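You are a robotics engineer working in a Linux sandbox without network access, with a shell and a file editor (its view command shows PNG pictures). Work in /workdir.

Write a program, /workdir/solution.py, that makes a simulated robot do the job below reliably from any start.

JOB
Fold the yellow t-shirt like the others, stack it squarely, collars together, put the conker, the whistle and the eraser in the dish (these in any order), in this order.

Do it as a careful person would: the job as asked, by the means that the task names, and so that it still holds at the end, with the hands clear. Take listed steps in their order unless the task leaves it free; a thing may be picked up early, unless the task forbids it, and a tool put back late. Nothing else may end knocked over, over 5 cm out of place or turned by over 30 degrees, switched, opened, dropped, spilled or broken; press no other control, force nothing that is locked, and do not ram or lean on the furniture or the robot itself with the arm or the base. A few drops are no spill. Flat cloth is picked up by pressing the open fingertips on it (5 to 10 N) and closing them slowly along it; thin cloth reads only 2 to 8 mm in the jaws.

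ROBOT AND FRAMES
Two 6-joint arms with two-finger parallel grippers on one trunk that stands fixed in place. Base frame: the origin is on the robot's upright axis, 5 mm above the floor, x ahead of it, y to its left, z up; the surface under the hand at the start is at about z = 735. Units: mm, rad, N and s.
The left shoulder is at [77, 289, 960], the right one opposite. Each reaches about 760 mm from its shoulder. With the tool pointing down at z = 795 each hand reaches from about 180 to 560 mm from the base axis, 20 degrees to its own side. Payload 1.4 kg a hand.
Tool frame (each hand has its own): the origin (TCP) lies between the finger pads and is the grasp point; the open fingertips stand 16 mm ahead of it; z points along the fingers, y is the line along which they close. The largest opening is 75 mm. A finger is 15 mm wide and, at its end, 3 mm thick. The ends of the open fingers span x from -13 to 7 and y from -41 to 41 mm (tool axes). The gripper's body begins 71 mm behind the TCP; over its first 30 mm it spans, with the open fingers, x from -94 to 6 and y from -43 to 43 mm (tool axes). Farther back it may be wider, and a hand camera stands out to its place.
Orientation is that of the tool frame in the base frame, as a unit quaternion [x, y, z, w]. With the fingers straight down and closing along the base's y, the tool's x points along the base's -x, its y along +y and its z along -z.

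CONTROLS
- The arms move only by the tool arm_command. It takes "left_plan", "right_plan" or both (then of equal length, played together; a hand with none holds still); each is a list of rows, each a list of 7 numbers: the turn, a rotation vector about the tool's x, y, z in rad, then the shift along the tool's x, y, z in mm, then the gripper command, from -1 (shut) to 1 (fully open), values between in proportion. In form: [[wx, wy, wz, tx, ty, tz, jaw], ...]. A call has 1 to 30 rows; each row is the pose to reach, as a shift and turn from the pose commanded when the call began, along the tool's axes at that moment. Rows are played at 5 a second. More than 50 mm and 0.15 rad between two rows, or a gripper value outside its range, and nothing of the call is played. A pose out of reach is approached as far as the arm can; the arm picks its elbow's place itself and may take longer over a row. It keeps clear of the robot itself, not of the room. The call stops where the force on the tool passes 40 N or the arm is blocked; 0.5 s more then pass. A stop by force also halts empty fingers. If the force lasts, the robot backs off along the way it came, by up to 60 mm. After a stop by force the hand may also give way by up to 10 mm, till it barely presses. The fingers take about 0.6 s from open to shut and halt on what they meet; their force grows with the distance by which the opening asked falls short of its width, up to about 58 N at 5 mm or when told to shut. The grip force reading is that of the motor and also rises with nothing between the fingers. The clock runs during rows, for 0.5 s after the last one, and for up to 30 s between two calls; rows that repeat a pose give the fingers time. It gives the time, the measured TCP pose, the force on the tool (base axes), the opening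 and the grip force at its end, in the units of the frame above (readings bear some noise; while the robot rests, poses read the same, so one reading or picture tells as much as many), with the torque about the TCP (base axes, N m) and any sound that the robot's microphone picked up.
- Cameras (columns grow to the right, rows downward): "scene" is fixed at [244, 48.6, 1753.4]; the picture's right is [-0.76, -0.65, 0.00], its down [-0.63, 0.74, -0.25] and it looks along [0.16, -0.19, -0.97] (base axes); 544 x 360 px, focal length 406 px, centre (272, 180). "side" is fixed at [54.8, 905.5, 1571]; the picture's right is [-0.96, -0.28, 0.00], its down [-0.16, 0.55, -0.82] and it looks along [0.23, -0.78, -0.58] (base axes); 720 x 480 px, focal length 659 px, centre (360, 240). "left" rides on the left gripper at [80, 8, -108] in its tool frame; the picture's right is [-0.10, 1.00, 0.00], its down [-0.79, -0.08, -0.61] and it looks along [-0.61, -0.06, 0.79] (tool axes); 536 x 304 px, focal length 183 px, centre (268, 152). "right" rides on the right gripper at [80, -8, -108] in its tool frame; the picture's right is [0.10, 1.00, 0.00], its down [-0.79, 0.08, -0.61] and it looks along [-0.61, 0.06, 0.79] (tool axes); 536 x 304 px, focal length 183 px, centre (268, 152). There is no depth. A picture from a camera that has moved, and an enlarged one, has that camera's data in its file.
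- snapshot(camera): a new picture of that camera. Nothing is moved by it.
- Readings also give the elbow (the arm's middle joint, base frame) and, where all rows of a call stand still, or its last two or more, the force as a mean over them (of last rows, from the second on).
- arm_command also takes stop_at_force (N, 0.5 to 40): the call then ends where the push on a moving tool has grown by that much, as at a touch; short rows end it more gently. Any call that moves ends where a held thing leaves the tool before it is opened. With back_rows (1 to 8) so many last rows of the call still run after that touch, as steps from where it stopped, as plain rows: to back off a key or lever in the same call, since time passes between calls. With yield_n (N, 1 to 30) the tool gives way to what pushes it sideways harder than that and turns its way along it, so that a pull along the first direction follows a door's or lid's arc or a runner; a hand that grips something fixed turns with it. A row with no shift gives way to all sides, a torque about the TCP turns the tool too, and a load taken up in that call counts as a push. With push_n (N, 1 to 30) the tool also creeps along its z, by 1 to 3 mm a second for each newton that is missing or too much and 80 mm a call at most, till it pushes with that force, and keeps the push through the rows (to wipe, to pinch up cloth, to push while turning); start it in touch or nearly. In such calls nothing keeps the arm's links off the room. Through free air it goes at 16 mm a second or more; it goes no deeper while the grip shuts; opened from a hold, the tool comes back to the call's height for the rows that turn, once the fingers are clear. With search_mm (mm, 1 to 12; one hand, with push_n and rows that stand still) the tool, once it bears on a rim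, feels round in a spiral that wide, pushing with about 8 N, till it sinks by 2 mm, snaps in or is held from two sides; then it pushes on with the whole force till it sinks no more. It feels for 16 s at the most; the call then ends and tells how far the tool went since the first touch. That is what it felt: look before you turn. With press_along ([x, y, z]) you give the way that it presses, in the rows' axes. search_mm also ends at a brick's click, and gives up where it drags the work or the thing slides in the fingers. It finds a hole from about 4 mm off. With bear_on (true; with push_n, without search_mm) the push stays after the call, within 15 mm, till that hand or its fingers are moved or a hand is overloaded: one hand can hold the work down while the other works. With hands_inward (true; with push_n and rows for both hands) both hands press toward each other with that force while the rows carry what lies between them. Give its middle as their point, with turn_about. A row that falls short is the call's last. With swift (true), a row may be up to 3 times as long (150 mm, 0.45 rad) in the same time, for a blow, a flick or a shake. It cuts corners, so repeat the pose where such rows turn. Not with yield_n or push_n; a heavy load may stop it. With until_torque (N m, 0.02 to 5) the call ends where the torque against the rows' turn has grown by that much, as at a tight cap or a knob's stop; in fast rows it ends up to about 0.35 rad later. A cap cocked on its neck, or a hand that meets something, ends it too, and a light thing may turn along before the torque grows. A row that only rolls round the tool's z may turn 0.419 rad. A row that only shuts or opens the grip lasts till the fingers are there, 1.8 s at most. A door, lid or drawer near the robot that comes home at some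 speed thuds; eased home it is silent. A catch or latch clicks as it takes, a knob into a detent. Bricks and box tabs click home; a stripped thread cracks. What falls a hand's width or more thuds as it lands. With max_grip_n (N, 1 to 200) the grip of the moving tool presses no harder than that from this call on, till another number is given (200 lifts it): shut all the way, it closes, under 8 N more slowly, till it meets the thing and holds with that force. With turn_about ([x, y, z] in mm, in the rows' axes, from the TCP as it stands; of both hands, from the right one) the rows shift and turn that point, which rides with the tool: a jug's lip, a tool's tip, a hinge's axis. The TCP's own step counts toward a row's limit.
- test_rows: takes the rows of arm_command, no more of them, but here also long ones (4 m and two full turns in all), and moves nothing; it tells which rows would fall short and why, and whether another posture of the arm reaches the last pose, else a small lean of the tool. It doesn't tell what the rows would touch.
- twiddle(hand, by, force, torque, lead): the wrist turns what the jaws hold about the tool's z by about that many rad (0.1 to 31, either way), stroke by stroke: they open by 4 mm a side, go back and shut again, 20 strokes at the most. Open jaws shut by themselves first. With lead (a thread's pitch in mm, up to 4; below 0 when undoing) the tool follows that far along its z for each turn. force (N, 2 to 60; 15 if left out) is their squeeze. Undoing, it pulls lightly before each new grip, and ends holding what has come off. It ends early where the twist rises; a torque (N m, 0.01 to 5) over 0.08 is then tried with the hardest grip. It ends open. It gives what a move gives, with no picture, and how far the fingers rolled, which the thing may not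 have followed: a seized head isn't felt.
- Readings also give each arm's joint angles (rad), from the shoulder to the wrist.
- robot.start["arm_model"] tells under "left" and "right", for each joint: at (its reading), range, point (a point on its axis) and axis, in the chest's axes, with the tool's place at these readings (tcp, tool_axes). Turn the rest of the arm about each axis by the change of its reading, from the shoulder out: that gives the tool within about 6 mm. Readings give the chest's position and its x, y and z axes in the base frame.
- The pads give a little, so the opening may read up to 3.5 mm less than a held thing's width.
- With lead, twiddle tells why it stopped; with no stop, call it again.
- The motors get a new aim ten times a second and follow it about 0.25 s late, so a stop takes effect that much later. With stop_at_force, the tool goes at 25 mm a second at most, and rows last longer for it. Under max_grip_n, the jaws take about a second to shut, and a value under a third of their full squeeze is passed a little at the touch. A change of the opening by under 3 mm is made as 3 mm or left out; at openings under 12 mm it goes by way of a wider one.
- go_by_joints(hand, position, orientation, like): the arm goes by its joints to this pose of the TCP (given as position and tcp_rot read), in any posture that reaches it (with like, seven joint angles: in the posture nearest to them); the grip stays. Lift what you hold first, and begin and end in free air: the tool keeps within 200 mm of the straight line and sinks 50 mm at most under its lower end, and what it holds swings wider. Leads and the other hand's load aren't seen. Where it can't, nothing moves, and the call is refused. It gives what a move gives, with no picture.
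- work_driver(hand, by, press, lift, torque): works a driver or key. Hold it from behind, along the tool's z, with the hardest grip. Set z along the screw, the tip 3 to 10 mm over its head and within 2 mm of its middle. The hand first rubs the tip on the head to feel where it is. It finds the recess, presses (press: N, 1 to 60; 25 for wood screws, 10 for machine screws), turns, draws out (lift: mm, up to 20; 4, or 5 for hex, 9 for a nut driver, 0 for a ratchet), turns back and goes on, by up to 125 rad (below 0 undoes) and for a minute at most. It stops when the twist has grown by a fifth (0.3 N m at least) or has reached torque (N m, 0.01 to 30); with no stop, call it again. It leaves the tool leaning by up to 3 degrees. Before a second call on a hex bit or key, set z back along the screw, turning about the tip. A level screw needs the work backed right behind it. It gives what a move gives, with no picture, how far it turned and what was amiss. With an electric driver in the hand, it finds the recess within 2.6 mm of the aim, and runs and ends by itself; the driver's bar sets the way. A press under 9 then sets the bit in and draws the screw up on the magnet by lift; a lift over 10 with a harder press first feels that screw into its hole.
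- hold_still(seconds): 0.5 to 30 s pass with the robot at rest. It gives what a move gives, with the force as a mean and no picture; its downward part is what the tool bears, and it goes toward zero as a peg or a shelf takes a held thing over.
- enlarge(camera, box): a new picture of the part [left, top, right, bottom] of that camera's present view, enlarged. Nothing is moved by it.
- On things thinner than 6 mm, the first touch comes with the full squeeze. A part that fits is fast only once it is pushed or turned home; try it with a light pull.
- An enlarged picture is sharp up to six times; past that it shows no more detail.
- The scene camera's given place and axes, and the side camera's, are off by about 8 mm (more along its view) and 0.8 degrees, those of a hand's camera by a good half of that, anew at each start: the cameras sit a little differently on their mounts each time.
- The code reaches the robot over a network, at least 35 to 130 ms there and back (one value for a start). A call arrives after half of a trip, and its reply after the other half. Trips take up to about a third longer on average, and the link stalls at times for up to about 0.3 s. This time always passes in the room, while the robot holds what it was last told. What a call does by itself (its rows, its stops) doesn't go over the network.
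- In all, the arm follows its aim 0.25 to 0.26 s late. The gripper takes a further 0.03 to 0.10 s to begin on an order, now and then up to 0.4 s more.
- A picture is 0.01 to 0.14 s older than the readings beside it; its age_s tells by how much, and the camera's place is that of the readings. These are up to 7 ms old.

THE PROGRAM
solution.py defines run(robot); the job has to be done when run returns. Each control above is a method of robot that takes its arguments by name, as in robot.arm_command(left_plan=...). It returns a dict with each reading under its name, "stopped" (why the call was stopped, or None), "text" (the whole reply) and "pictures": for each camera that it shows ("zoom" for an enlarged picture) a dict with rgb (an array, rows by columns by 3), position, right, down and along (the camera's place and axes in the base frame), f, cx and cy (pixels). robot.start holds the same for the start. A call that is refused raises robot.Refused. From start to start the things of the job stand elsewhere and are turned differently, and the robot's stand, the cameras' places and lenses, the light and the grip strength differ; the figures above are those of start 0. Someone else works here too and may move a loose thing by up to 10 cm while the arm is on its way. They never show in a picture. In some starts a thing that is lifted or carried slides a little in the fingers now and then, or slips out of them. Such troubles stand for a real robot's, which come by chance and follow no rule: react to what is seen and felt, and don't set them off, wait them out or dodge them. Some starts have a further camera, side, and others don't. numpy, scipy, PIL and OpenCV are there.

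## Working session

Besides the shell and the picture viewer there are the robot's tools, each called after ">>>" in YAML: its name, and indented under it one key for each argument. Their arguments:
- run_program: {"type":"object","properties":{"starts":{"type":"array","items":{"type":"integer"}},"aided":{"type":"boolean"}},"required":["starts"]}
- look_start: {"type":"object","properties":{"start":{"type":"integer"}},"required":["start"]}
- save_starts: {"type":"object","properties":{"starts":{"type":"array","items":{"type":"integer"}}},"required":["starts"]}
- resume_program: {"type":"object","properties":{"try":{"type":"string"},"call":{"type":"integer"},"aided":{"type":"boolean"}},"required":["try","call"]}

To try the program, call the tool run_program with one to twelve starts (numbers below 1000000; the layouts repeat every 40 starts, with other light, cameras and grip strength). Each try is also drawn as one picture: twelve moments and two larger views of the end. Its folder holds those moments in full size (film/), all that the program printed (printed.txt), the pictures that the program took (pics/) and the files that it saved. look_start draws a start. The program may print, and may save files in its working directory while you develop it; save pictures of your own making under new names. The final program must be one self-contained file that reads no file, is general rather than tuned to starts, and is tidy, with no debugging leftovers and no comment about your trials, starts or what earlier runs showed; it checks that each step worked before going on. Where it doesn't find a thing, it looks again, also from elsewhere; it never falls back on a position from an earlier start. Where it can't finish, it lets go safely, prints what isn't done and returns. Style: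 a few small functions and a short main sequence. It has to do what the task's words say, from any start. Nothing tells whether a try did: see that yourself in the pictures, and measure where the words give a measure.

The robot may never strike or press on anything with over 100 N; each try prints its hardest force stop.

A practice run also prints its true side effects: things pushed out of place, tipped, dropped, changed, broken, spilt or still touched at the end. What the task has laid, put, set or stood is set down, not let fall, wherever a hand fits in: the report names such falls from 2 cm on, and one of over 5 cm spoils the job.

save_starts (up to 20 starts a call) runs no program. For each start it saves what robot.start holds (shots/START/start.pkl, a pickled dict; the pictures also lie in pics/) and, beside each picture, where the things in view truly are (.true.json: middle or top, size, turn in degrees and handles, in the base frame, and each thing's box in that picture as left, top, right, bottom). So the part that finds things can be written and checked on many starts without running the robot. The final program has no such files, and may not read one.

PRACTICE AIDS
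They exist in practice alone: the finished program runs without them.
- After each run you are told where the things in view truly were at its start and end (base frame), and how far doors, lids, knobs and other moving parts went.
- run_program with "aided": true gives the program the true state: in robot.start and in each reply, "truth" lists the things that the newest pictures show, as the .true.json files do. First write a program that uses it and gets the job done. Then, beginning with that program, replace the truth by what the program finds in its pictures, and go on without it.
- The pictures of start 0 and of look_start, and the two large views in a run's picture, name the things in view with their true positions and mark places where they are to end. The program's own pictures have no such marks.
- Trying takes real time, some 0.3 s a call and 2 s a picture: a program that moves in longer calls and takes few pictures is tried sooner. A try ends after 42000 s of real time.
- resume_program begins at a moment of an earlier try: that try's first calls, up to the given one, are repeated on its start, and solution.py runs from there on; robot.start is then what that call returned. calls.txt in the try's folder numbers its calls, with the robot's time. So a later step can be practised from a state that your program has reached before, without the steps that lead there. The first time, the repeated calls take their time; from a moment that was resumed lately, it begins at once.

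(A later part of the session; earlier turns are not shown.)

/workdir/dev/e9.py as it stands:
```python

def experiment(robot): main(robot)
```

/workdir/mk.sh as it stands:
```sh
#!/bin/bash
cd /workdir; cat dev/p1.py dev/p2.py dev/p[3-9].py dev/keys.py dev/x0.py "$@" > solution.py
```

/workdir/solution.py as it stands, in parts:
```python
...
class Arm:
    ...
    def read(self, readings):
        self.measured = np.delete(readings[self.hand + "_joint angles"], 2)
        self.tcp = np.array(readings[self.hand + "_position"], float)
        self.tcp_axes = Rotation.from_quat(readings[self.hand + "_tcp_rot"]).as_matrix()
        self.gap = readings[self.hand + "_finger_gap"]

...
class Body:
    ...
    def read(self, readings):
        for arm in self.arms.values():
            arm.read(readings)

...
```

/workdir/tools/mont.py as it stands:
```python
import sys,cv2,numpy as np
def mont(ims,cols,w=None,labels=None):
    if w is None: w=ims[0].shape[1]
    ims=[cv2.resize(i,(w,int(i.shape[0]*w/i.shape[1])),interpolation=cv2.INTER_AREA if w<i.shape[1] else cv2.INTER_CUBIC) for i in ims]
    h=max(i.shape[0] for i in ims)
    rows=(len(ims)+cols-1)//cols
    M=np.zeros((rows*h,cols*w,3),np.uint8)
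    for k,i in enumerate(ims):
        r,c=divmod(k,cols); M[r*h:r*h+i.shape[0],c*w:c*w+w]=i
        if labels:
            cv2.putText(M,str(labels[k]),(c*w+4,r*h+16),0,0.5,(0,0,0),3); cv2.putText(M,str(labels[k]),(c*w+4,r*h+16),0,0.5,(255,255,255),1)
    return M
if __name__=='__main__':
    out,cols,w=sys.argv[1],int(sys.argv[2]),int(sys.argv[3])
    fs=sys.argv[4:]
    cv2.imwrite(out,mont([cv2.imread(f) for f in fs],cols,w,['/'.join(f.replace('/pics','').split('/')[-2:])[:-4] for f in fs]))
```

>>> run_program:
  starts: [0,1,3,4,5,6,7,8,12,14,15,19]
  aided: true

```text
start 0: the program ran to its end; ended at 174 s after 102 calls; force stops 0; side effects: none; picture: runs/015_start0/film.png
truly, at the start (base frame, mm): yellow t-shirt middle [524.0, 205.0, 737.0], its own corners (two of the hem, then the upper outer ends) [[325.0, 410.0, 737.0], [266.0, 82.0, 737.0], [592.0, -64.0, 738.0], [681.0, 433.0, 738.0]], the middle of its top edge [723.0, 169.0, 737.0], 100% lying open; conker middle [267.0, -93.0, 747.0], turned 78.0 degrees; finds dish top [281.0, -281.0, 739.0], turned -96.0 degrees; whistle middle [352.0, -82.0, 744.0], turned 168.0 degrees; eraser middle [427.0, -71.0, 743.0], turned -39.0 degrees; dish middle [281.0, -281.0, 749.0], turned -96.0 degrees; folded green t-shirt middle [486.0, -241.0, 787.0], turned -100.0 degrees; folded white t-shirt middle [488.0, -251.0, 766.0], turned -99.0 degrees; folded blue t-shirt middle [494.0, -248.0, 745.0], turned -102.0 degrees
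truly, at the end (base frame, mm): yellow t-shirt middle [524.0, 205.0, 737.0], its own corners (two of the hem, then the upper outer ends) [[325.0, 410.0, 737.0], [266.0, 82.0, 737.0], [592.0, -64.0, 738.0], [681.0, 433.0, 738.0]], the middle of its top edge [723.0, 169.0, 737.0], 100% lying open; conker middle [279.0, -255.0, 751.0], turned 81.0 degrees; finds dish top [281.0, -281.0, 739.0], turned -96.0 degrees; whistle middle [297.0, -312.0, 748.0], turned 114.0 degrees; eraser middle [255.0, -295.0, 747.0], turned 84.0 degrees

start 1: the program ran to its end; ended at 180 s after 107 calls; force stops 0; side effects: none; picture: runs/015_start1/film.png
truly, at the start (base frame, mm): yellow t-shirt middle [618.0, 228.0, 736.0], its own corners (two of the hem, then the upper outer ends) [[405.0, 417.0, 735.0], [371.0, 86.0, 736.0], [707.0, -35.0, 737.0], [758.0, 468.0, 737.0]], the middle of its top edge [820.0, 207.0, 735.0], 100% lying open; conker middle [363.0, -63.0, 746.0], turned 159.0 degrees; finds dish top [397.0, -254.0, 738.0], turned -97.0 degrees; whistle middle [442.0, -121.0, 743.0], turned -68.0 degrees; eraser middle [435.0, -34.0, 742.0], turned -79.0 degrees; dish middle [397.0, -254.0, 748.0], turned -97.0 degrees; folded green t-shirt middle [633.0, -180.0, 786.0], turned -91.0 degrees; folded white t-shirt middle [639.0, -186.0, 764.0], turned -90.0 degrees; folded blue t-shirt middle [642.0, -182.0, 744.0], turned -93.0 degrees
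truly, at the end (base frame, mm): yellow t-shirt middle [618.0, 228.0, 736.0], its own corners (two of the hem, then the upper outer ends) [[405.0, 417.0, 735.0], [371.0, 86.0, 736.0], [707.0, -35.0, 737.0], [758.0, 468.0, 737.0]], the middle of its top edge [820.0, 207.0, 735.0], 100% lying open; conker middle [396.0, -224.0, 750.0], turned 58.0 degrees; finds dish top [397.0, -254.0, 738.0], turned -97.0 degrees; whistle middle [403.0, -281.0, 747.0], turned 96.0 degrees; eraser middle [368.0, -280.0, 746.0], turned -112.0 degrees

start 3: the program ran to its end; ended at 172 s after 107 calls; force stops 0; side effects: none; picture: runs/015_start3/film.png
truly, at the start (base frame, mm): yellow t-shirt middle [546.0, 248.0, 747.0], its own corners (two of the hem, then the upper outer ends) [[324.0, 427.0, 746.0], [305.0, 95.0, 747.0], [647.0, -10.0, 747.0], [675.0, 494.0, 747.0]], the middle of its top edge [749.0, 237.0, 746.0], 100% lying open; conker middle [379.0, -108.0, 756.0], turned 124.0 degrees; finds dish top [390.0, -218.0, 748.0], turned -94.0 degrees; whistle middle [331.0, -36.0, 753.0], turned -136.0 degrees; eraser middle [412.0, -39.0, 752.0], turned 18.0 degrees; dish middle [390.0, -218.0, 758.0], turned -94.0 degrees; folded green t-shirt middle [595.0, -153.0, 796.0], turned -86.0 degrees; folded white t-shirt middle [601.0, -156.0, 775.0], turned -85.0 degrees; folded blue t-shirt middle [606.0, -152.0, 754.0], turned -87.0 degrees
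truly, at the end (base frame, mm): yellow t-shirt middle [546.0, 248.0, 747.0], its own corners (two of the hem, then the upper outer ends) [[324.0, 427.0, 746.0], [305.0, 95.0, 747.0], [647.0, -10.0, 747.0], [675.0, 494.0, 747.0]], the middle of its top edge [749.0, 237.0, 746.0], 100% lying open; conker middle [389.0, -190.0, 760.0], turned 120.0 degrees; finds dish top [389.0, -218.0, 748.0], turned -94.0 degrees; whistle middle [366.0, -244.0, 757.0], turned 109.0 degrees; eraser middle [401.0, -249.0, 756.0], turned 87.0 degrees

start 4: the program ran to its end; ended at 193 s after 115 calls; force stops 0; side effects: none; picture: runs/015_start4/film.png
truly, at the start (base frame, mm): yellow t-shirt middle [546.0, 333.0, 743.0], its own corners (two of the hem, then the upper outer ends) [[325.0, 514.0, 742.0], [304.0, 182.0, 743.0], [645.0, 74.0, 744.0], [677.0, 578.0, 744.0]], the middle of its top edge [748.0, 320.0, 742.0], 100% lying open; conker middle [417.0, 73.0, 753.0], turned -129.0 degrees; finds dish top [341.0, -154.0, 745.0], turned -88.0 degrees; whistle middle [371.0, -31.0, 750.0], turned -123.0 degrees; eraser middle [297.0, -43.0, 749.0], turned -108.0 degrees; dish middle [341.0, -154.0, 755.0], turned -88.0 degrees; folded green t-shirt middle [574.0, -101.0, 793.0], turned -92.0 degrees; folded white t-shirt middle [577.0, -109.0, 771.0], turned -91.0 degrees; folded blue t-shirt middle [583.0, -105.0, 751.0], turned -94.0 degrees
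truly, at the end (base frame, mm): yellow t-shirt middle [546.0, 333.0, 743.0], its own corners (two of the hem, then the upper outer ends) [[325.0, 514.0, 742.0], [304.0, 182.0, 743.0], [645.0, 74.0, 744.0], [677.0, 578.0, 744.0]], the middle of its top edge [748.0, 320.0, 742.0], 100% lying open; conker middle [332.0, -122.0, 757.0], turned -97.0 degrees; finds dish top [339.0, -154.0, 745.0], turned -88.0 degrees; whistle middle [345.0, -187.0, 754.0], turned -71.0 degrees; eraser middle [323.0, -180.0, 753.0], turned -105.0 degrees

start 5: the program ran to its end; ended at 175 s after 106 calls; force stops 0; side effects: none; picture: runs/015_start5/film.png
truly, at the start (base frame, mm): yellow t-shirt middle [576.0, 228.0, 745.0], its own corners (two of the hem, then the upper outer ends) [[353.0, 407.0, 744.0], [336.0, 74.0, 745.0], [677.0, -30.0, 746.0], [703.0, 474.0, 746.0]], the middle of its top edge [778.0, 218.0, 744.0], 100% lying open; conker middle [433.0, -119.0, 755.0], turned -101.0 degrees; finds dish top [390.0, -280.0, 747.0], turned -103.0 degrees; whistle middle [353.0, -150.0, 752.0], turned 149.0 degrees; eraser middle [390.0, -10.0, 751.0], turned 122.0 degrees; dish middle [390.0, -280.0, 757.0], turned -103.0 degrees
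truly, at the end (base frame, mm): yellow t-shirt middle [576.0, 228.0, 745.0], its own corners (two of the hem, then the upper outer ends) [[353.0, 407.0, 744.0], [336.0, 74.0, 745.0], [677.0, -30.0, 746.0], [703.0, 474.0, 746.0]], the middle of its top edge [778.0, 218.0, 744.0], 100% lying open; conker middle [395.0, -251.0, 759.0], turned 156.0 degrees; finds dish top [390.0, -280.0, 747.0], turned -103.0 degrees; whistle middle [406.0, -312.0, 756.0], turned 109.0 degrees; eraser middle [362.0, -303.0, 755.0], turned 63.0 degrees

start 6: the program ran to its end; ended at 273 s after 152 calls; force stops 0; side effects: none; picture: runs/015_start6/film.png
truly, at the start (base frame, mm): yellow t-shirt middle [518.0, 432.0, 738.0], its own corners (two of the hem, then the upper outer ends) [[278.0, 587.0, 738.0], [295.0, 254.0, 739.0], [645.0, 186.0, 739.0], [620.0, 690.0, 739.0]], the middle of its top edge [720.0, 443.0, 738.0], 100% lying open; conker middle [421.0, 157.0, 748.0], turned -109.0 degrees; finds dish top [386.0, -63.0, 740.0], turned -81.0 degrees; whistle middle [494.0, 158.0, 745.0], turned 3.0 degrees; eraser middle [293.0, 208.0, 744.0], turned -80.0 degrees; dish middle [386.0, -63.0, 750.0], turned -81.0 degrees; folded green t-shirt middle [595.0, -19.0, 788.0], turned -85.0 degrees; folded white t-shirt middle [599.0, -26.0, 767.0], turned -84.0 degrees; folded blue t-shirt middle [604.0, -21.0, 746.0], turned -86.0 degrees
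truly, at the end (base frame, mm): yellow t-shirt middle [518.0, 432.0, 738.0], its own corners (two of the hem, then the upper outer ends) [[278.0, 587.0, 738.0], [295.0, 254.0, 739.0], [645.0, 186.0, 739.0], [620.0, 690.0, 739.0]], the middle of its top edge [720.0, 443.0, 738.0], 100% lying open; conker middle [381.0, -34.0, 752.0], turned 134.0 degrees; finds dish top [385.0, -63.0, 740.0], turned -81.0 degrees; whistle middle [372.0, -95.0, 749.0], turned -58.0 degrees; eraser middle [408.0, -87.0, 751.0], turned -81.0 degrees

start 7: the program ran to its end; ended at 158 s after 93 calls; force stops 0; side effects: none; picture: runs/015_start7/film.png
truly, at the start (base frame, mm): yellow t-shirt middle [592.0, 191.0, 737.0], its own corners (two of the hem, then the upper outer ends) [[381.0, 383.0, 737.0], [342.0, 53.0, 737.0], [676.0, -73.0, 738.0], [735.0, 428.0, 738.0]], the middle of its top edge [793.0, 167.0, 737.0], 100% lying open; conker middle [335.0, -158.0, 747.0], turned 176.0 degrees; finds dish top [379.0, -309.0, 739.0], turned -93.0 degrees; whistle middle [349.0, -57.0, 744.0], turned -10.0 degrees; eraser middle [424.0, -48.0, 743.0], turned -29.0 degrees; dish middle [379.0, -309.0, 749.0], turned -93.0 degrees; folded green t-shirt middle [582.0, -209.0, 787.0], turned -91.0 degrees; folded white t-shirt middle [588.0, -214.0, 766.0], turned -90.0 degrees; folded blue t-shirt middle [592.0, -210.0, 745.0], turned -92.0 degrees
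truly, at the end (base frame, mm): yellow t-shirt middle [592.0, 191.0, 737.0], its own corners (two of the hem, then the upper outer ends) [[381.0, 383.0, 737.0], [342.0, 53.0, 737.0], [676.0, -73.0, 738.0], [735.0, 428.0, 738.0]], the middle of its top edge [793.0, 167.0, 737.0], 100% lying open; conker middle [381.0, -280.0, 751.0], turned 78.0 degrees; finds dish top [382.0, -310.0, 739.0], turned -92.0 degrees; whistle middle [363.0, -329.0, 748.0], turned 89.0 degrees; eraser middle [396.0, -331.0, 747.0], turned 73.0 degrees

start 8: the program ran to its end; ended at 157 s after 91 calls; force stops 0; side effects: none; picture: runs/015_start8/film.png
truly, at the start (base frame, mm): yellow t-shirt middle [506.0, 297.0, 751.0], its own corners (two of the hem, then the upper outer ends) [[271.0, 458.0, 750.0], [278.0, 126.0, 751.0], [626.0, 47.0, 751.0], [616.0, 551.0, 751.0]], the middle of its top edge [709.0, 301.0, 750.0], 100% lying open; conker middle [394.0, -104.0, 760.0], turned -7.0 degrees; finds dish top [362.0, -211.0, 752.0], turned -80.0 degrees; whistle middle [317.0, 35.0, 757.0], turned 61.0 degrees; eraser middle [389.0, 41.0, 756.0], turned 10.0 degrees; dish middle [362.0, -211.0, 762.0], turned -80.0 degrees
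truly, at the end (base frame, mm): yellow t-shirt middle [506.0, 297.0, 751.0], its own corners (two of the hem, then the upper outer ends) [[271.0, 458.0, 750.0], [278.0, 126.0, 751.0], [626.0, 47.0, 751.0], [616.0, 551.0, 751.0]], the middle of its top edge [709.0, 301.0, 750.0], 100% lying open; conker middle [354.0, -182.0, 764.0], turned 143.0 degrees; finds dish top [362.0, -211.0, 752.0], turned -82.0 degrees; whistle middle [337.0, -234.0, 761.0], turned -72.0 degrees; eraser middle [376.0, -238.0, 760.0], turned 98.0 degrees

start 12: the program ran to its end; ended at 187 s after 108 calls; force stops 0; side effects: none; picture: runs/015_start12/film.png
truly, at the start (base frame, mm): yellow t-shirt middle [483.0, 201.0, 742.0], its own corners (two of the hem, then the upper outer ends) [[271.0, 393.0, 741.0], [234.0, 62.0, 742.0], [569.0, -62.0, 743.0], [625.0, 439.0, 743.0]], the middle of its top edge [684.0, 179.0, 741.0], 100% lying open; conker middle [401.0, -21.0, 752.0], turned 74.0 degrees; finds dish top [280.0, -260.0, 744.0], turned -102.0 degrees; whistle middle [245.0, -112.0, 749.0], turned -158.0 degrees; eraser middle [286.0, -17.0, 748.0], turned 10.0 degrees; folded green t-shirt middle [493.0, -196.0, 792.0], turned -83.0 degrees; folded white t-shirt middle [500.0, -197.0, 770.0], turned -82.0 degrees; dish middle [280.0, -260.0, 754.0], turned -102.0 degrees; folded blue t-shirt middle [505.0, -190.0, 750.0], turned -85.0 degrees; folding card middle [769.0, -175.0, 872.0], turned -90.0 degrees
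truly, at the end (base frame, mm): yellow t-shirt middle [483.0, 201.0, 742.0], its own corners (two of the hem, then the upper outer ends) [[271.0, 393.0, 741.0], [234.0, 62.0, 742.0], [569.0, -62.0, 743.0], [625.0, 439.0, 743.0]], the middle of its top edge [684.0, 179.0, 741.0], 100% lying open; conker middle [287.0, -230.0, 756.0], turned -67.0 degrees; finds dish top [283.0, -260.0, 744.0], turned -101.0 degrees; whistle middle [287.0, -278.0, 753.0], turned -64.0 degrees; eraser middle [256.0, -278.0, 752.0], turned -100.0 degrees

start 14: the program ran to its end; ended at 154 s after 91 calls; force stops 0; side effects: none; picture: runs/015_start14/film.png
truly, at the start (base frame, mm): yellow t-shirt middle [479.0, 170.0, 735.0], its own corners (two of the hem, then the upper outer ends) [[278.0, 372.0, 734.0], [223.0, 44.0, 735.0], [551.0, -97.0, 735.0], [633.0, 401.0, 735.0]], the middle of its top edge [679.0, 137.0, 734.0], 100% lying open; conker middle [304.0, -75.0, 744.0], turned -6.0 degrees; finds dish top [268.0, -314.0, 736.0], turned -96.0 degrees; whistle middle [381.0, -30.0, 741.0], turned -143.0 degrees; eraser middle [390.0, -100.0, 740.0], turned -112.0 degrees; folded green t-shirt middle [471.0, -276.0, 784.0], turned -90.0 degrees; folded white t-shirt middle [478.0, -278.0, 763.0], turned -89.0 degrees; dish middle [268.0, -314.0, 746.0], turned -96.0 degrees; folded blue t-shirt middle [483.0, -274.0, 742.0], turned -91.0 degrees; folding card middle [742.0, -218.0, 865.0], turned -97.0 degrees
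truly, at the end (base frame, mm): yellow t-shirt middle [479.0, 170.0, 735.0], its own corners (two of the hem, then the upper outer ends) [[278.0, 372.0, 734.0], [223.0, 44.0, 735.0], [551.0, -97.0, 735.0], [633.0, 401.0, 735.0]], the middle of its top edge [679.0, 137.0, 734.0], 100% lying open; conker middle [266.0, -284.0, 748.0], turned -154.0 degrees; finds dish top [268.0, -314.0, 736.0], turned -96.0 degrees; whistle middle [241.0, -336.0, 745.0], turned 97.0 degrees; eraser middle [278.0, -334.0, 744.0], turned 69.0 degrees; dish middle [268.0, -314.0, 746.0], turned -96.0 degrees

start 15: the program ran to its end; ended at 220 s after 132 calls; force stops 0; side effects: none; picture: runs/015_start15/film.png
truly, at the start (base frame, mm): yellow t-shirt middle [551.0, 352.0, 744.0], its own corners (two of the hem, then the upper outer ends) [[341.0, 545.0, 743.0], [301.0, 215.0, 744.0], [634.0, 88.0, 744.0], [695.0, 589.0, 745.0]], the middle of its top edge [752.0, 328.0, 743.0], 100% lying open; conker middle [408.0, 101.0, 754.0], turned -139.0 degrees; finds dish top [352.0, -157.0, 746.0], turned -74.0 degrees; whistle middle [413.0, 29.0, 751.0], turned 35.0 degrees; eraser middle [336.0, 129.0, 750.0], turned 33.0 degrees; dish middle [352.0, -157.0, 756.0], turned -74.0 degrees; folded green t-shirt middle [580.0, -106.0, 794.0], turned -94.0 degrees; folded white t-shirt middle [586.0, -111.0, 772.0], turned -93.0 degrees; folded blue t-shirt middle [590.0, -107.0, 752.0], turned -96.0 degrees
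truly, at the end (base frame, mm): yellow t-shirt middle [551.0, 352.0, 744.0], its own corners (two of the hem, then the upper outer ends) [[341.0, 545.0, 743.0], [301.0, 215.0, 744.0], [634.0, 88.0, 744.0], [695.0, 589.0, 745.0]], the middle of its top edge [752.0, 328.0, 743.0], 100% lying open; conker middle [343.0, -130.0, 758.0], turned 172.0 degrees; finds dish top [351.0, -157.0, 746.0], turned -74.0 degrees; whistle middle [372.0, -176.0, 755.0], turned 126.0 degrees; eraser middle [339.0, -184.0, 754.0], turned 120.0 degrees

start 19: the program ran to its end; ended at 246 s after 136 calls; force stops 0; side effects: none; picture: runs/015_start19/film.png
truly, at the start (base frame, mm): yellow t-shirt middle [485.0, 421.0, 745.0], its own corners (two of the hem, then the upper outer ends) [[239.0, 567.0, 744.0], [269.0, 235.0, 745.0], [621.0, 180.0, 745.0], [577.0, 683.0, 745.0]], the middle of its top edge [687.0, 439.0, 744.0], 100% lying open; conker middle [344.0, -21.0, 755.0], turned -56.0 degrees; finds dish top [390.0, -130.0, 747.0], turned -81.0 degrees; whistle middle [446.0, 136.0, 752.0], turned -85.0 degrees; eraser middle [344.0, 141.0, 751.0], turned 152.0 degrees; dish middle [390.0, -130.0, 757.0], turned -81.0 degrees; folded green t-shirt middle [595.0, -10.0, 795.0], turned -79.0 degrees; folded white t-shirt middle [602.0, -12.0, 773.0], turned -78.0 degrees; folded blue t-shirt middle [607.0, -7.0, 753.0], turned -81.0 degrees
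truly, at the end (base frame, mm): yellow t-shirt middle [485.0, 421.0, 745.0], its own corners (two of the hem, then the upper outer ends) [[239.0, 567.0, 744.0], [269.0, 235.0, 745.0], [621.0, 180.0, 745.0], [577.0, 683.0, 745.0]], the middle of its top edge [687.0, 439.0, 744.0], 100% lying open; conker middle [385.0, -101.0, 759.0], turned -152.0 degrees; finds dish top [390.0, -130.0, 747.0], turned -81.0 degrees; whistle middle [369.0, -160.0, 756.0], turned -60.0 degrees; eraser middle [408.0, -147.0, 755.0], turned 128.0 degrees
```

```bash
cd /workdir && for d in $(ls -d runs/015_start* | sort -V); do echo -n "== ${d##*start} "; grep -v "^CAL" $d/out.txt | sed -E 's/ +/ /g; s/\. / /g; s/\.\]/]/g; s/, /,/g; s/\.0//g' | cut -c1-150 | tr '\n' '|'; echo; done; python3 tools/mont.py view/a.png 4 380 $(ls runs/015_start*/x_dish_scene.png | sort -V)
```

```text
== 0 PLAN [510 80] -90 rS 589 block 0 places 56|Trying again,as a small thing is no longer where it was|THING r [348 -75] 52 24 [-3 3] h -2 20|GOT 20 [ 3 -1 1]|SEEN dish r 1.9 [-1 7] 1|THING r [433 -63] 45 22 [ 2 -1] h 142 -10|GOT 18.9 [-1 0 -1]|SEEN dish r 3.4 [6 7] -1|THING r [ 256 -176] 29 28 [-2 -0] h 87 0|GOT 31.9 [4 3 2]|SEEN dish r 2.6 [-9 4] 1|
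== 1 ROUND 0 [[-13,1],[-5,-1]] [11,7,8]|ROUND 1 [[-15,2],[-4,-4]] [3,8,10]|ROUND 2 [None,None] [1,5,5]|ROUND 3 [[-13,3],None] [7,4,9]|ROUND 4 [None,None] [3,3,7]|ROUND 5 [None,[-3,1]] [3,2,6]|PLAN [530 60] -90 rS 592 block 0 places 52|THING r [ 444 -127] 53 24 [-1 -0] h 112 0|GOT 19.9 [-1 2 4]|SEEN dish r 2.8 [2 8] -3|THING r [359 -61] 29 28 [-2 -0] h 4 0|GOT 31.5 [ 2 -2 3]|SEEN dish r 2 [5 8] -3|THING r [432 -30] 47 24 [ 2 -3] h 102 0|GOT 18.9 [-0 3 1]|SEEN dish r 3.5 [-7 3] 0|
== 3 ROUND 0 [[-15,-2],[-2,-5]] [11,14,8]|ROUND 1 [[-11,0],[1,-5]] [3,7,2]|ROUND 2 [[-7,6],None] [5,3,3]|ROUND 3 [[-12,5],None] [9,10]|ROUND 4 [None,[-0,5]] [1,4,7]|ROUND 5 [None,[-6,-1]] [4,7,7]|PLAN [510 80] -90 rS 589 block 0 places 47|THING r [ 376 -108] 31 29 [ 3 -8] h 90 0|GOT 31.4 [2 1 1]|SEEN dish r 2.4 [-6 -1] -1|THING r [411 -37] 45 24 [-6 -3] h 19 20|GOT 19.1 [ 4 -0 1]|SEEN dish r 3.1 [-15 1] -3|THING r [324 -43] 52 24 [-2 -2] h 39 0|GOT 19.8 [3 1 1]|SEEN dish r 3.4 [-3 1] -1|
== 4 PLAN [510 80] -90 rS 589 block 1 places 21|THING l [420 75] 28 27 [-5 -3] h -85 0|GOT 32.1 [ 0 -2 1]|Trying again,as a small thing is no longer where it was|THING r [295 -42] 46 27 [-0 1] h 72 0|GOT 19 [1 1 2]|SEEN dish r 2.9 [3 1] 0|THING r [430 6] 30 28 [-12 2] h 0 20|GOT 31.1 [ 5 -0 3]|SEEN dish r 1.6 [1 1] -1|THING r [365 -37] 51 23 [-0 -0] h 39 20|GOT 19.6 [ 2 -0 2]|SEEN dish r 2.5 [14 -4] -3|
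== 5 ROUND 0 [[-13,-2],[-3,-2]] [9,7,11]|ROUND 1 [[-11,-5],None] [3,6,10]|ROUND 2 [None,None] [4,7]|ROUND 3 [[-13,13],None] [12,13]|ROUND 4 [None,None] [9,4,9]|ROUND 5 [None,[-3,12]] [8,4,9]|PLAN [510 80] -90 rS 589 block 0 places 53|THING r [ 350 -151] 52 21 [-6 2] h -33 0|GOT 19.5 [ 2 -2 2]|SEEN dish r 2.8 [-1 5] 1|THING r [ 438 -123] 27 27 [-3 0] h 0 0|GOT 31.4 [ 1 -1 1]|SEEN dish r 2.7 [4 4] -3|THING r [396 -15] 46 24 [ 0 -1] h 124 0|GOT 19.1 [-1 3 2]|SEEN dish r 2.9 [-6 5] 2|
== 6 ROUND 0 [[-19,-17],[-0,-15]] [28,26]|ROUND 1 [[-13,-9],[-1,-6]] [11,17,17]|ROUND 2 [None,[-1,0]] [8,8]|ROUND 3 [[-0,-10],None] [5,3]|ROUND 4 [[2,-7],[3,-3]] [6,5]|ROUND 5 [None,[4,-7]] [6,11]|PLAN [500 130] -90 rS 615 block 3 places 7|THING l [284 209] 46 24 [ 3 -3] h -81 0|GOT 19.1 [ 2 -3 2]|THING l [413 159] 30 29 [ 3 -5] h -34 0|GOT 31.3 [2 0 0]|THING l [496 162] 53 23 [ 2 -4] h -16 0|GOT 19.3 [ 2 -2 0]|THING l [367 38] 51 25 [ 1 -8] h -99 0|GOT 19.3 [-0 -0 -8]|SEEN dish l 2.9 [12 1] 0|THING r [406 47] 30 28 [0 1] h 138 -10|GOT 31.1 [-2 1 4]|SEEN dish r 3.6 [-2 1] -1|THING r [344 48] 45 19 [-1 2] h 94 0|GOT 13.9 [0 3 2]|SEEN dish r 3.4 [2 6] 0|
== 7 PLAN [540 50] -80 rS 594 block 0 places 44|THING r [ 330 -160] 29 28 [-1 2] h 4 0|GOT 31.5 [ 2 -0 1]|SEEN dish r 2.6 [ 4 -1] 1|THING r [354 -60] 52 23 [-1 2] h -26 0|GOT 19.8 [ 3 -2 2]|SEEN dish r 3.8 [-3 -0] -1|THING r [419 -52] 46 24 [3 1] h 150 -10|GOT 19.2 [-2 1 2]|SEEN dish r 3.9 [-2 -0] -1|
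== 8 PLAN [500 120] -90 rS 608 block 0 places 46|THING r [395 -99] 29 29 [ 5 -9] h 130 -20|GOT 31.6 [ 1 1 -2]|SEEN dish r 2.3 [-2 -2] -1|THING r [388 45] 45 23 [-3 -1] h 11 10|GOT 19 [1 0 1]|SEEN dish r 3.4 [ 7 -2] -2|THING r [319 48] 50 24 [ 2 -0] h 38 0|GOT 20 [ 0 -0 1]|SEEN dish r 2.7 [-7 -3] -2|
== 12 ROUND 0 [[-7,3],None] [10]|ROUND 1 [[-4,-1],None] [6,10]|ROUND 2 [None,None] [3,6]|ROUND 3 [None,None] [10]|ROUND 4 [None,None] [3,1,7]|ROUND 5 [[-6,-11],None] [6,7,6]|PLAN [500 80] -90 rS 581 block 0 places 32|THING r [ 236 -115] 51 26 [-5 -1] h 58 -20|GOT 19.7 [ 3 1 -1]|SEEN dish r 4.1 [-6 0] -1|THING r [283 -13] 46 23 [-5 -1] h 11 -10|GOT 19.1 [2 0 1]|SEEN dish r 4.2 [-5 3] 0|THING r [398 -16] 31 29 [-1 1] h 41 0|GOT 31.5 [ 3 -1 2]|SEEN dish r 3.6 [-2 1] 0|
== 14 PLAN [510 80] -90 rS 589 block 0 places 52|THING r [305 -76] 30 30 [-0 2] h 38 0|GOT 32 [3 1 2]|SEEN dish r 3.3 [-3 3] 0|THING r [ 391 -100] 46 26 [-2 -5] h 67 -10|GOT 19 [0 1 2]|SEEN dish r 3.9 [-7 3] 0|THING r [377 -37] 53 26 [-3 -1] h 28 0|GOT 19.7 [ 0 -1 0]|SEEN dish r 3.6 [-7 3] -1|
== 15 PLAN [500 120] -90 rS 608 block 2 places 38|THING l [332 134] 43 21 [-4 -5] h 33 0|GOT 19.4 [1 1 1]|THING l [405 107] 30 29 [-0 -1] h -17 0|GOT 31 [1 0 1]|THING r [353 -39] 45 22 [1 1] h 106 0|GOT 19.1 [-1 0 0]|SEEN dish r 3.8 [3 2] -1|THING r [330 23] 30 28 [-6 4] h 9 0|GOT 31.3 [ 2 -1 3]|SEEN dish r 3.4 [-4 3] -1|THING r [417 41] 49 23 [-12 -9] h 16 20|GOT 0 [ 4 1 -0]|Trying again,as the fingers missed a small thing|THING r [361 -37] 50 24 [-1 3] h 34 10|GOT 19.7 [4 2 2]|SEEN dish r 3.3 [4 1] -1|
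== 19 ROUND 0 [[-19,-7],[-1,-2]] [9,16]|ROUND 1 [[-13,-3],[1,-1]] [13,11,12]|ROUND 2 [None,[2,-4]] [8,12,12]|ROUND 3 [[-2,-6],None] [3,4,1]|ROUND 4 [[-2,-4],None] [4,1,5]|ROUND 5 [None,[-2,4]] [6,5,8]|PLAN [500 130] -90 rS 615 block 2 places 26|THING l [343 144] 45 28 [-3 3] h -28 0|GOT 19 [ 2 -1 1]|THING l [447 133] 56 22 [-1 -2] h -98 0|GOT 19.8 [ 1 -0 1]|THING r [342 -23] 32 29 [2 1] h 44 0|GOT 31.5 [ 1 -0 2]|SEEN dish r 3.6 [-3 -1] -2|THING r [410 19] 48 24 [ 4 -1] h 129 -20|GOT 19.4 [ 1 3 -0]|SEEN dish r 3.7 [2 1] 0|THING r [351 36] 54 24 [ 2 -3] h 87 0|GOT 20.1 [1 2 2]|SEEN dish r 3.6 [ 7 -2] 2|
```

View /workdir/view/a.png

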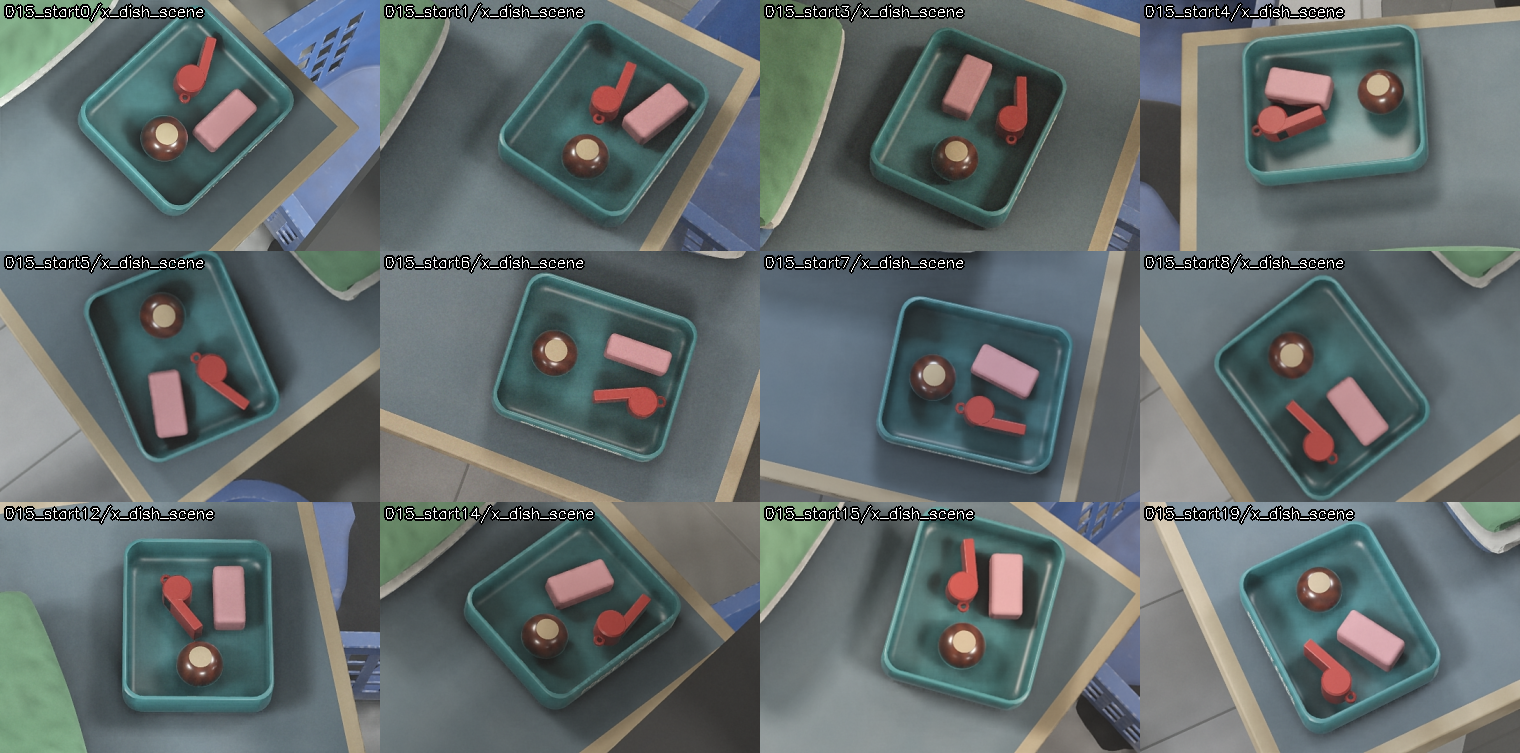

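```bash
cd /workdir && ./mk.sh dev/e9.py && python3 -c "import ast;ast.parse(open('solution.py').read())"
```

```text
(no output)
```

>>> run_program:
  starts: [0,1,2,3,4,6,7,9,10,12,14,19]
  aided: true

```text
start 0: the program ran to its end; ended at 294 s after 163 calls; force stops 0; side effects: none; picture: runs/016_start0/film.png
truly, at the start (base frame, mm): yellow t-shirt middle [524.0, 205.0, 737.0], its own corners (two of the hem, then the upper outer ends) [[325.0, 410.0, 737.0], [266.0, 82.0, 737.0], [592.0, -64.0, 738.0], [681.0, 433.0, 738.0]], the middle of its top edge [723.0, 169.0, 737.0], 100% lying open; conker middle [267.0, -93.0, 747.0], turned 78.0 degrees; finds dish top [281.0, -281.0, 739.0], turned -96.0 degrees; whistle middle [352.0, -82.0, 744.0], turned 168.0 degrees; eraser middle [427.0, -71.0, 743.0], turned -39.0 degrees; dish middle [281.0, -281.0, 749.0], turned -96.0 degrees; folded green t-shirt middle [486.0, -241.0, 787.0], turned -100.0 degrees; folded white t-shirt middle [488.0, -251.0, 766.0], turned -99.0 degrees; folded blue t-shirt middle [494.0, -248.0, 745.0], turned -102.0 degrees
truly, at the end (base frame, mm): yellow t-shirt middle [491.0, -224.0, 810.0], its own corners (two of the hem, then the upper outer ends) [[594.0, -204.0, 799.0], [579.0, -251.0, 799.0], [534.0, -190.0, 798.0], [517.0, -267.0, 807.0]], the middle of its top edge [596.0, -233.0, 800.0], 27% lying open; conker middle [282.0, -253.0, 751.0], turned -94.0 degrees; finds dish top [282.0, -281.0, 739.0], turned -96.0 degrees; whistle middle [258.0, -307.0, 764.0], turned 100.0 degrees; eraser middle [261.0, -311.0, 747.0], turned -97.0 degrees

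start 1: the program ran to its end; ended at 267 s after 143 calls; force stops 0; side effects: none; picture: runs/016_start1/film.png
truly, at the start (base frame, mm): yellow t-shirt middle [618.0, 228.0, 736.0], its own corners (two of the hem, then the upper outer ends) [[405.0, 417.0, 735.0], [371.0, 86.0, 736.0], [707.0, -35.0, 737.0], [758.0, 468.0, 737.0]], the middle of its top edge [820.0, 207.0, 735.0], 100% lying open; conker middle [363.0, -63.0, 746.0], turned 159.0 degrees; finds dish top [397.0, -254.0, 738.0], turned -97.0 degrees; whistle middle [442.0, -121.0, 743.0], turned -68.0 degrees; eraser middle [435.0, -34.0, 742.0], turned -79.0 degrees; dish middle [397.0, -254.0, 748.0], turned -97.0 degrees; folded green t-shirt middle [633.0, -180.0, 786.0], turned -91.0 degrees; folded white t-shirt middle [639.0, -186.0, 764.0], turned -90.0 degrees; folded blue t-shirt middle [642.0, -182.0, 744.0], turned -93.0 degrees
truly, at the end (base frame, mm): yellow t-shirt middle [609.0, -181.0, 812.0], its own corners (two of the hem, then the upper outer ends) [[715.0, -146.0, 798.0], [711.0, -207.0, 798.0], [615.0, -156.0, 797.0], [641.0, -211.0, 817.0]], the middle of its top edge [720.0, -189.0, 810.0], 27% lying open; conker middle [400.0, -225.0, 750.0], turned -153.0 degrees; finds dish top [397.0, -254.0, 738.0], turned -97.0 degrees; whistle middle [406.0, -278.0, 747.0], turned -67.0 degrees; eraser middle [369.0, -270.0, 746.0], turned 83.0 degrees

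start 2: the program ran to its end; ended at 285 s after 156 calls; force stops 0; side effects: none; picture: runs/016_start2/film.png
truly, at the start (base frame, mm): yellow t-shirt middle [587.0, 276.0, 749.0], its own corners (two of the hem, then the upper outer ends) [[360.0, 449.0, 749.0], [350.0, 117.0, 749.0], [693.0, 21.0, 750.0], [709.0, 525.0, 750.0]], the middle of its top edge [789.0, 270.0, 749.0], 100% lying open; conker middle [434.0, -116.0, 759.0], turned -83.0 degrees; finds dish top [423.0, -271.0, 751.0], turned -88.0 degrees; whistle middle [368.0, -9.0, 756.0], turned -33.0 degrees; eraser middle [437.0, -16.0, 755.0], turned 12.0 degrees; dish middle [423.0, -271.0, 761.0], turned -88.0 degrees
truly, at the end (base frame, mm): yellow t-shirt middle [637.0, -202.0, 823.0], its own corners (two of the hem, then the upper outer ends) [[747.0, -145.0, 811.0], [756.0, -232.0, 810.0], [663.0, -152.0, 810.0], [653.0, -245.0, 820.0]], the middle of its top edge [732.0, -205.0, 827.0], 26% lying open; conker middle [419.0, -246.0, 763.0], turned -75.0 degrees; finds dish top [424.0, -273.0, 751.0], turned -88.0 degrees; whistle middle [435.0, -293.0, 760.0], turned -91.0 degrees; eraser middle [400.0, -301.0, 759.0], turned 90.0 degrees

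start 3: the program ran to its end; ended at 237 s after 137 calls; force stops 0; side effects: none; picture: runs/016_start3/film.png
truly, at the start (base frame, mm): yellow t-shirt middle [546.0, 248.0, 747.0], its own corners (two of the hem, then the upper outer ends) [[324.0, 427.0, 746.0], [305.0, 95.0, 747.0], [647.0, -10.0, 747.0], [675.0, 494.0, 747.0]], the middle of its top edge [749.0, 237.0, 746.0], 100% lying open; conker middle [379.0, -108.0, 756.0], turned 124.0 degrees; finds dish top [390.0, -218.0, 748.0], turned -94.0 degrees; whistle middle [331.0, -36.0, 753.0], turned -136.0 degrees; eraser middle [412.0, -39.0, 752.0], turned 18.0 degrees; dish middle [390.0, -218.0, 758.0], turned -94.0 degrees; folded green t-shirt middle [595.0, -153.0, 796.0], turned -86.0 degrees; folded white t-shirt middle [601.0, -156.0, 775.0], turned -85.0 degrees; folded blue t-shirt middle [606.0, -152.0, 754.0], turned -87.0 degrees
truly, at the end (base frame, mm): yellow t-shirt middle [583.0, -150.0, 822.0], its own corners (two of the hem, then the upper outer ends) [[672.0, -104.0, 808.0], [658.0, -138.0, 808.0], [616.0, -99.0, 808.0], [615.0, -183.0, 822.0]], the middle of its top edge [691.0, -129.0, 808.0], 28% lying open; conker middle [391.0, -190.0, 760.0], turned 134.0 degrees; finds dish top [390.0, -218.0, 748.0], turned -94.0 degrees; whistle middle [369.0, -241.0, 757.0], turned -91.0 degrees; eraser middle [402.0, -244.0, 756.0], turned -79.0 degrees

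start 4: the program ran to its end; ended at 306 s after 171 calls; force stops 0; side effects: none; picture: runs/016_start4/film.png
truly, at the start (base frame, mm): yellow t-shirt middle [546.0, 333.0, 743.0], its own corners (two of the hem, then the upper outer ends) [[325.0, 514.0, 742.0], [304.0, 182.0, 743.0], [645.0, 74.0, 744.0], [677.0, 578.0, 744.0]], the middle of its top edge [748.0, 320.0, 742.0], 100% lying open; conker middle [417.0, 73.0, 753.0], turned -129.0 degrees; finds dish top [341.0, -154.0, 745.0], turned -88.0 degrees; whistle middle [371.0, -31.0, 750.0], turned -123.0 degrees; eraser middle [297.0, -43.0, 749.0], turned -108.0 degrees; dish middle [341.0, -154.0, 755.0], turned -88.0 degrees; folded green t-shirt middle [574.0, -101.0, 793.0], turned -92.0 degrees; folded white t-shirt middle [577.0, -109.0, 771.0], turned -91.0 degrees; folded blue t-shirt middle [583.0, -105.0, 751.0], turned -94.0 degrees
truly, at the end (base frame, mm): yellow t-shirt middle [556.0, -98.0, 817.0], its own corners (two of the hem, then the upper outer ends) [[650.0, -74.0, 805.0], [626.0, -72.0, 804.0], [584.0, -68.0, 806.0], [577.0, -138.0, 814.0]], the middle of its top edge [664.0, -93.0, 809.0], 28% lying open; conker middle [338.0, -128.0, 757.0], turned -156.0 degrees; finds dish top [342.0, -161.0, 745.0], turned -94.0 degrees; whistle middle [314.0, -185.0, 754.0], turned -100.0 degrees; eraser middle [351.0, -187.0, 753.0], turned -95.0 degrees

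start 6: the program ran to its end; ended at 352 s after 192 calls; force stops 0; side effects: none; picture: runs/016_start6/film.png
truly, at the start (base frame, mm): yellow t-shirt middle [518.0, 432.0, 738.0], its own corners (two of the hem, then the upper outer ends) [[278.0, 587.0, 738.0], [295.0, 254.0, 739.0], [645.0, 186.0, 739.0], [620.0, 690.0, 739.0]], the middle of its top edge [720.0, 443.0, 738.0], 100% lying open; conker middle [421.0, 157.0, 748.0], turned -109.0 degrees; finds dish top [386.0, -63.0, 740.0], turned -81.0 degrees; whistle middle [494.0, 158.0, 745.0], turned 3.0 degrees; eraser middle [293.0, 208.0, 744.0], turned -80.0 degrees; dish middle [386.0, -63.0, 750.0], turned -81.0 degrees; folded green t-shirt middle [595.0, -19.0, 788.0], turned -85.0 degrees; folded white t-shirt middle [599.0, -26.0, 767.0], turned -84.0 degrees; folded blue t-shirt middle [604.0, -21.0, 746.0], turned -86.0 degrees
truly, at the end (base frame, mm): yellow t-shirt middle [589.0, -12.0, 812.0], its own corners (two of the hem, then the upper outer ends) [[664.0, -27.0, 807.0], [684.0, -20.0, 800.0], [617.0, 37.0, 800.0], [624.0, -41.0, 810.0]], the middle of its top edge [700.0, 6.0, 803.0], 28% lying open; conker middle [376.0, -20.0, 752.0], turned 124.0 degrees; finds dish top [384.0, -53.0, 740.0], turned -81.0 degrees; whistle middle [405.0, -71.0, 749.0], turned -80.0 degrees; eraser middle [371.0, -72.0, 748.0], turned -66.0 degrees

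start 7: the program ran to its end; ended at 267 s after 147 calls; force stops 0; side effects: none; picture: runs/016_start7/film.png
truly, at the start (base frame, mm): yellow t-shirt middle [592.0, 191.0, 737.0], its own corners (two of the hem, then the upper outer ends) [[381.0, 383.0, 737.0], [342.0, 53.0, 737.0], [676.0, -73.0, 738.0], [735.0, 428.0, 738.0]], the middle of its top edge [793.0, 167.0, 737.0], 100% lying open; conker middle [335.0, -158.0, 747.0], turned 176.0 degrees; finds dish top [379.0, -309.0, 739.0], turned -93.0 degrees; whistle middle [349.0, -57.0, 744.0], turned -10.0 degrees; eraser middle [424.0, -48.0, 743.0], turned -29.0 degrees; dish middle [379.0, -309.0, 749.0], turned -93.0 degrees; folded green t-shirt middle [582.0, -209.0, 787.0], turned -91.0 degrees; folded white t-shirt middle [588.0, -214.0, 766.0], turned -90.0 degrees; folded blue t-shirt middle [592.0, -210.0, 745.0], turned -92.0 degrees
truly, at the end (base frame, mm): yellow t-shirt middle [579.0, -200.0, 810.0], its own corners (two of the hem, then the upper outer ends) [[683.0, -133.0, 799.0], [696.0, -222.0, 798.0], [601.0, -149.0, 798.0], [607.0, -239.0, 807.0]], the middle of its top edge [677.0, -194.0, 807.0], 26% lying open; conker middle [377.0, -280.0, 751.0], turned -98.0 degrees; finds dish top [376.0, -311.0, 739.0], turned -94.0 degrees; whistle middle [354.0, -331.0, 748.0], turned -79.0 degrees; eraser middle [389.0, -331.0, 747.0], turned 87.0 degrees

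start 9: the program ran to its end; ended at 225 s after 137 calls; force stops 0; side effects: none; picture: runs/016_start9/film.png
truly, at the start (base frame, mm): yellow t-shirt middle [470.0, 291.0, 736.0], its own corners (two of the hem, then the upper outer ends) [[252.0, 475.0, 735.0], [226.0, 143.0, 736.0], [564.0, 31.0, 736.0], [604.0, 534.0, 736.0]], the middle of its top edge [672.0, 275.0, 735.0], 100% lying open; conker middle [294.0, -64.0, 745.0], turned 30.0 degrees; finds dish top [290.0, -250.0, 737.0], turned 77.0 degrees; whistle middle [286.0, -1.0, 742.0], turned 174.0 degrees; eraser middle [355.0, 2.0, 741.0], turned -32.0 degrees; folded green t-shirt middle [509.0, -185.0, 785.0], turned -91.0 degrees; dish middle [290.0, -250.0, 747.0], turned 77.0 degrees; folded white t-shirt middle [514.0, -192.0, 764.0], turned -90.0 degrees; folded blue t-shirt middle [518.0, -188.0, 743.0], turned -92.0 degrees
truly, at the end (base frame, mm): yellow t-shirt middle [500.0, -179.0, 809.0], its own corners (two of the hem, then the upper outer ends) [[592.0, -143.0, 797.0], [615.0, -207.0, 797.0], [558.0, -135.0, 797.0], [522.0, -216.0, 805.0]], the middle of its top edge [605.0, -163.0, 801.0], 27% lying open; conker middle [298.0, -224.0, 749.0], turned 21.0 degrees; finds dish top [290.0, -250.0, 737.0], turned 77.0 degrees; whistle middle [271.0, -274.0, 746.0], turned 112.0 degrees; eraser middle [298.0, -284.0, 745.0], turned -103.0 degrees

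start 10: the program ran to its end; ended at 251 s after 143 calls; force stops 0; side effects: none; picture: runs/016_start10/film.png
truly, at the start (base frame, mm): yellow t-shirt middle [576.0, 249.0, 733.0], its own corners (two of the hem, then the upper outer ends) [[356.0, 430.0, 733.0], [334.0, 98.0, 733.0], [674.0, -10.0, 734.0], [707.0, 493.0, 734.0]], the middle of its top edge [778.0, 236.0, 733.0], 100% lying open; conker middle [404.0, -177.0, 743.0], turned -95.0 degrees; finds dish top [411.0, -279.0, 735.0], turned -85.0 degrees; whistle middle [463.0, -173.0, 740.0], turned -173.0 degrees; eraser middle [400.0, -95.0, 739.0], turned -64.0 degrees; dish middle [411.0, -279.0, 745.0], turned -85.0 degrees; folded green t-shirt middle [632.0, -210.0, 783.0], turned -83.0 degrees; folded white t-shirt middle [639.0, -211.0, 762.0], turned -82.0 degrees; folded blue t-shirt middle [644.0, -206.0, 741.0], turned -85.0 degrees
truly, at the end (base frame, mm): yellow t-shirt middle [629.0, -206.0, 806.0], its own corners (two of the hem, then the upper outer ends) [[727.0, -162.0, 797.0], [751.0, -216.0, 794.0], [663.0, -146.0, 794.0], [651.0, -241.0, 805.0]], the middle of its top edge [723.0, -184.0, 800.0], 26% lying open; conker middle [407.0, -239.0, 747.0], turned 97.0 degrees; finds dish top [411.0, -279.0, 735.0], turned -85.0 degrees; whistle middle [391.0, -305.0, 744.0], turned 105.0 degrees; eraser middle [426.0, -305.0, 743.0], turned -84.0 degrees

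start 12: the program ran to its end; ended at 261 s after 149 calls; force stops 0; side effects: none; picture: runs/016_start12/film.png
truly, at the start (base frame, mm): yellow t-shirt middle [483.0, 201.0, 742.0], its own corners (two of the hem, then the upper outer ends) [[271.0, 393.0, 741.0], [234.0, 62.0, 742.0], [569.0, -62.0, 743.0], [625.0, 439.0, 743.0]], the middle of its top edge [684.0, 179.0, 741.0], 100% lying open; conker middle [401.0, -21.0, 752.0], turned 74.0 degrees; finds dish top [280.0, -260.0, 744.0], turned -102.0 degrees; whistle middle [245.0, -112.0, 749.0], turned -158.0 degrees; eraser middle [286.0, -17.0, 748.0], turned 10.0 degrees; folded green t-shirt middle [493.0, -196.0, 792.0], turned -83.0 degrees; folded white t-shirt middle [500.0, -197.0, 770.0], turned -82.0 degrees; dish middle [280.0, -260.0, 754.0], turned -102.0 degrees; folded blue t-shirt middle [505.0, -190.0, 750.0], turned -85.0 degrees; folding card middle [769.0, -175.0, 872.0], turned -90.0 degrees
truly, at the end (base frame, mm): yellow t-shirt middle [477.0, -188.0, 819.0], its own corners (two of the hem, then the upper outer ends) [[570.0, -170.0, 804.0], [555.0, -174.0, 803.0], [491.0, -122.0, 803.0], [521.0, -221.0, 820.0]], the middle of its top edge [581.0, -191.0, 807.0], 25% lying open; conker middle [283.0, -236.0, 756.0], turned 114.0 degrees; finds dish top [280.0, -260.0, 744.0], turned -102.0 degrees; whistle middle [289.0, -289.0, 753.0], turned -93.0 degrees; eraser middle [257.0, -280.0, 752.0], turned -102.0 degrees

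start 14: the program ran to its end; ended at 239 s after 139 calls; force stops 0; side effects: none; picture: runs/016_start14/film.png
truly, at the start (base frame, mm): yellow t-shirt middle [479.0, 170.0, 735.0], its own corners (two of the hem, then the upper outer ends) [[278.0, 372.0, 734.0], [223.0, 44.0, 735.0], [551.0, -97.0, 735.0], [633.0, 401.0, 735.0]], the middle of its top edge [679.0, 137.0, 734.0], 100% lying open; conker middle [304.0, -75.0, 744.0], turned -6.0 degrees; finds dish top [268.0, -314.0, 736.0], turned -96.0 degrees; whistle middle [381.0, -30.0, 741.0], turned -143.0 degrees; eraser middle [390.0, -100.0, 740.0], turned -112.0 degrees; folded green t-shirt middle [471.0, -276.0, 784.0], turned -90.0 degrees; folded white t-shirt middle [478.0, -278.0, 763.0], turned -89.0 degrees; dish middle [268.0, -314.0, 746.0], turned -96.0 degrees; folded blue t-shirt middle [483.0, -274.0, 742.0], turned -91.0 degrees; folding card middle [742.0, -218.0, 865.0], turned -97.0 degrees
truly, at the end (base frame, mm): yellow t-shirt middle [467.0, -270.0, 811.0], its own corners (two of the hem, then the upper outer ends) [[563.0, -223.0, 796.0], [563.0, -286.0, 796.0], [520.0, -227.0, 796.0], [493.0, -305.0, 804.0]], the middle of its top edge [569.0, -257.0, 802.0], 26% lying open; conker middle [266.0, -280.0, 748.0], turned 162.0 degrees; finds dish top [267.0, -314.0, 736.0], turned -96.0 degrees; whistle middle [282.0, -343.0, 745.0], turned 104.0 degrees; eraser middle [246.0, -333.0, 744.0], turned 85.0 degrees; dish middle [267.0, -314.0, 746.0], turned -96.0 degrees

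start 19: the program ran to its end; ended at 340 s after 176 calls; force stops 0; side effects: none; picture: runs/016_start19/film.png
truly, at the start (base frame, mm): yellow t-shirt middle [485.0, 421.0, 745.0], its own corners (two of the hem, then the upper outer ends) [[239.0, 567.0, 744.0], [269.0, 235.0, 745.0], [621.0, 180.0, 745.0], [577.0, 683.0, 745.0]], the middle of its top edge [687.0, 439.0, 744.0], 100% lying open; conker middle [344.0, -21.0, 755.0], turned -56.0 degrees; finds dish top [390.0, -130.0, 747.0], turned -81.0 degrees; whistle middle [446.0, 136.0, 752.0], turned -85.0 degrees; eraser middle [344.0, 141.0, 751.0], turned 152.0 degrees; dish middle [390.0, -130.0, 757.0], turned -81.0 degrees; folded green t-shirt middle [595.0, -10.0, 795.0], turned -79.0 degrees; folded white t-shirt middle [602.0, -12.0, 773.0], turned -78.0 degrees; folded blue t-shirt middle [607.0, -7.0, 753.0], turned -81.0 degrees
truly, at the end (base frame, mm): yellow t-shirt middle [594.0, -8.0, 818.0], its own corners (two of the hem, then the upper outer ends) [[681.0, 53.0, 816.0], [721.0, -39.0, 804.0], [628.0, 36.0, 806.0], [622.0, -40.0, 814.0]], the middle of its top edge [686.0, 20.0, 817.0], 27% lying open; conker middle [381.0, -106.0, 759.0], turned -159.0 degrees; finds dish top [387.0, -133.0, 747.0], turned -82.0 degrees; whistle middle [413.0, -158.0, 756.0], turned 120.0 degrees; eraser middle [365.0, -157.0, 755.0], turned -38.0 degrees
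```

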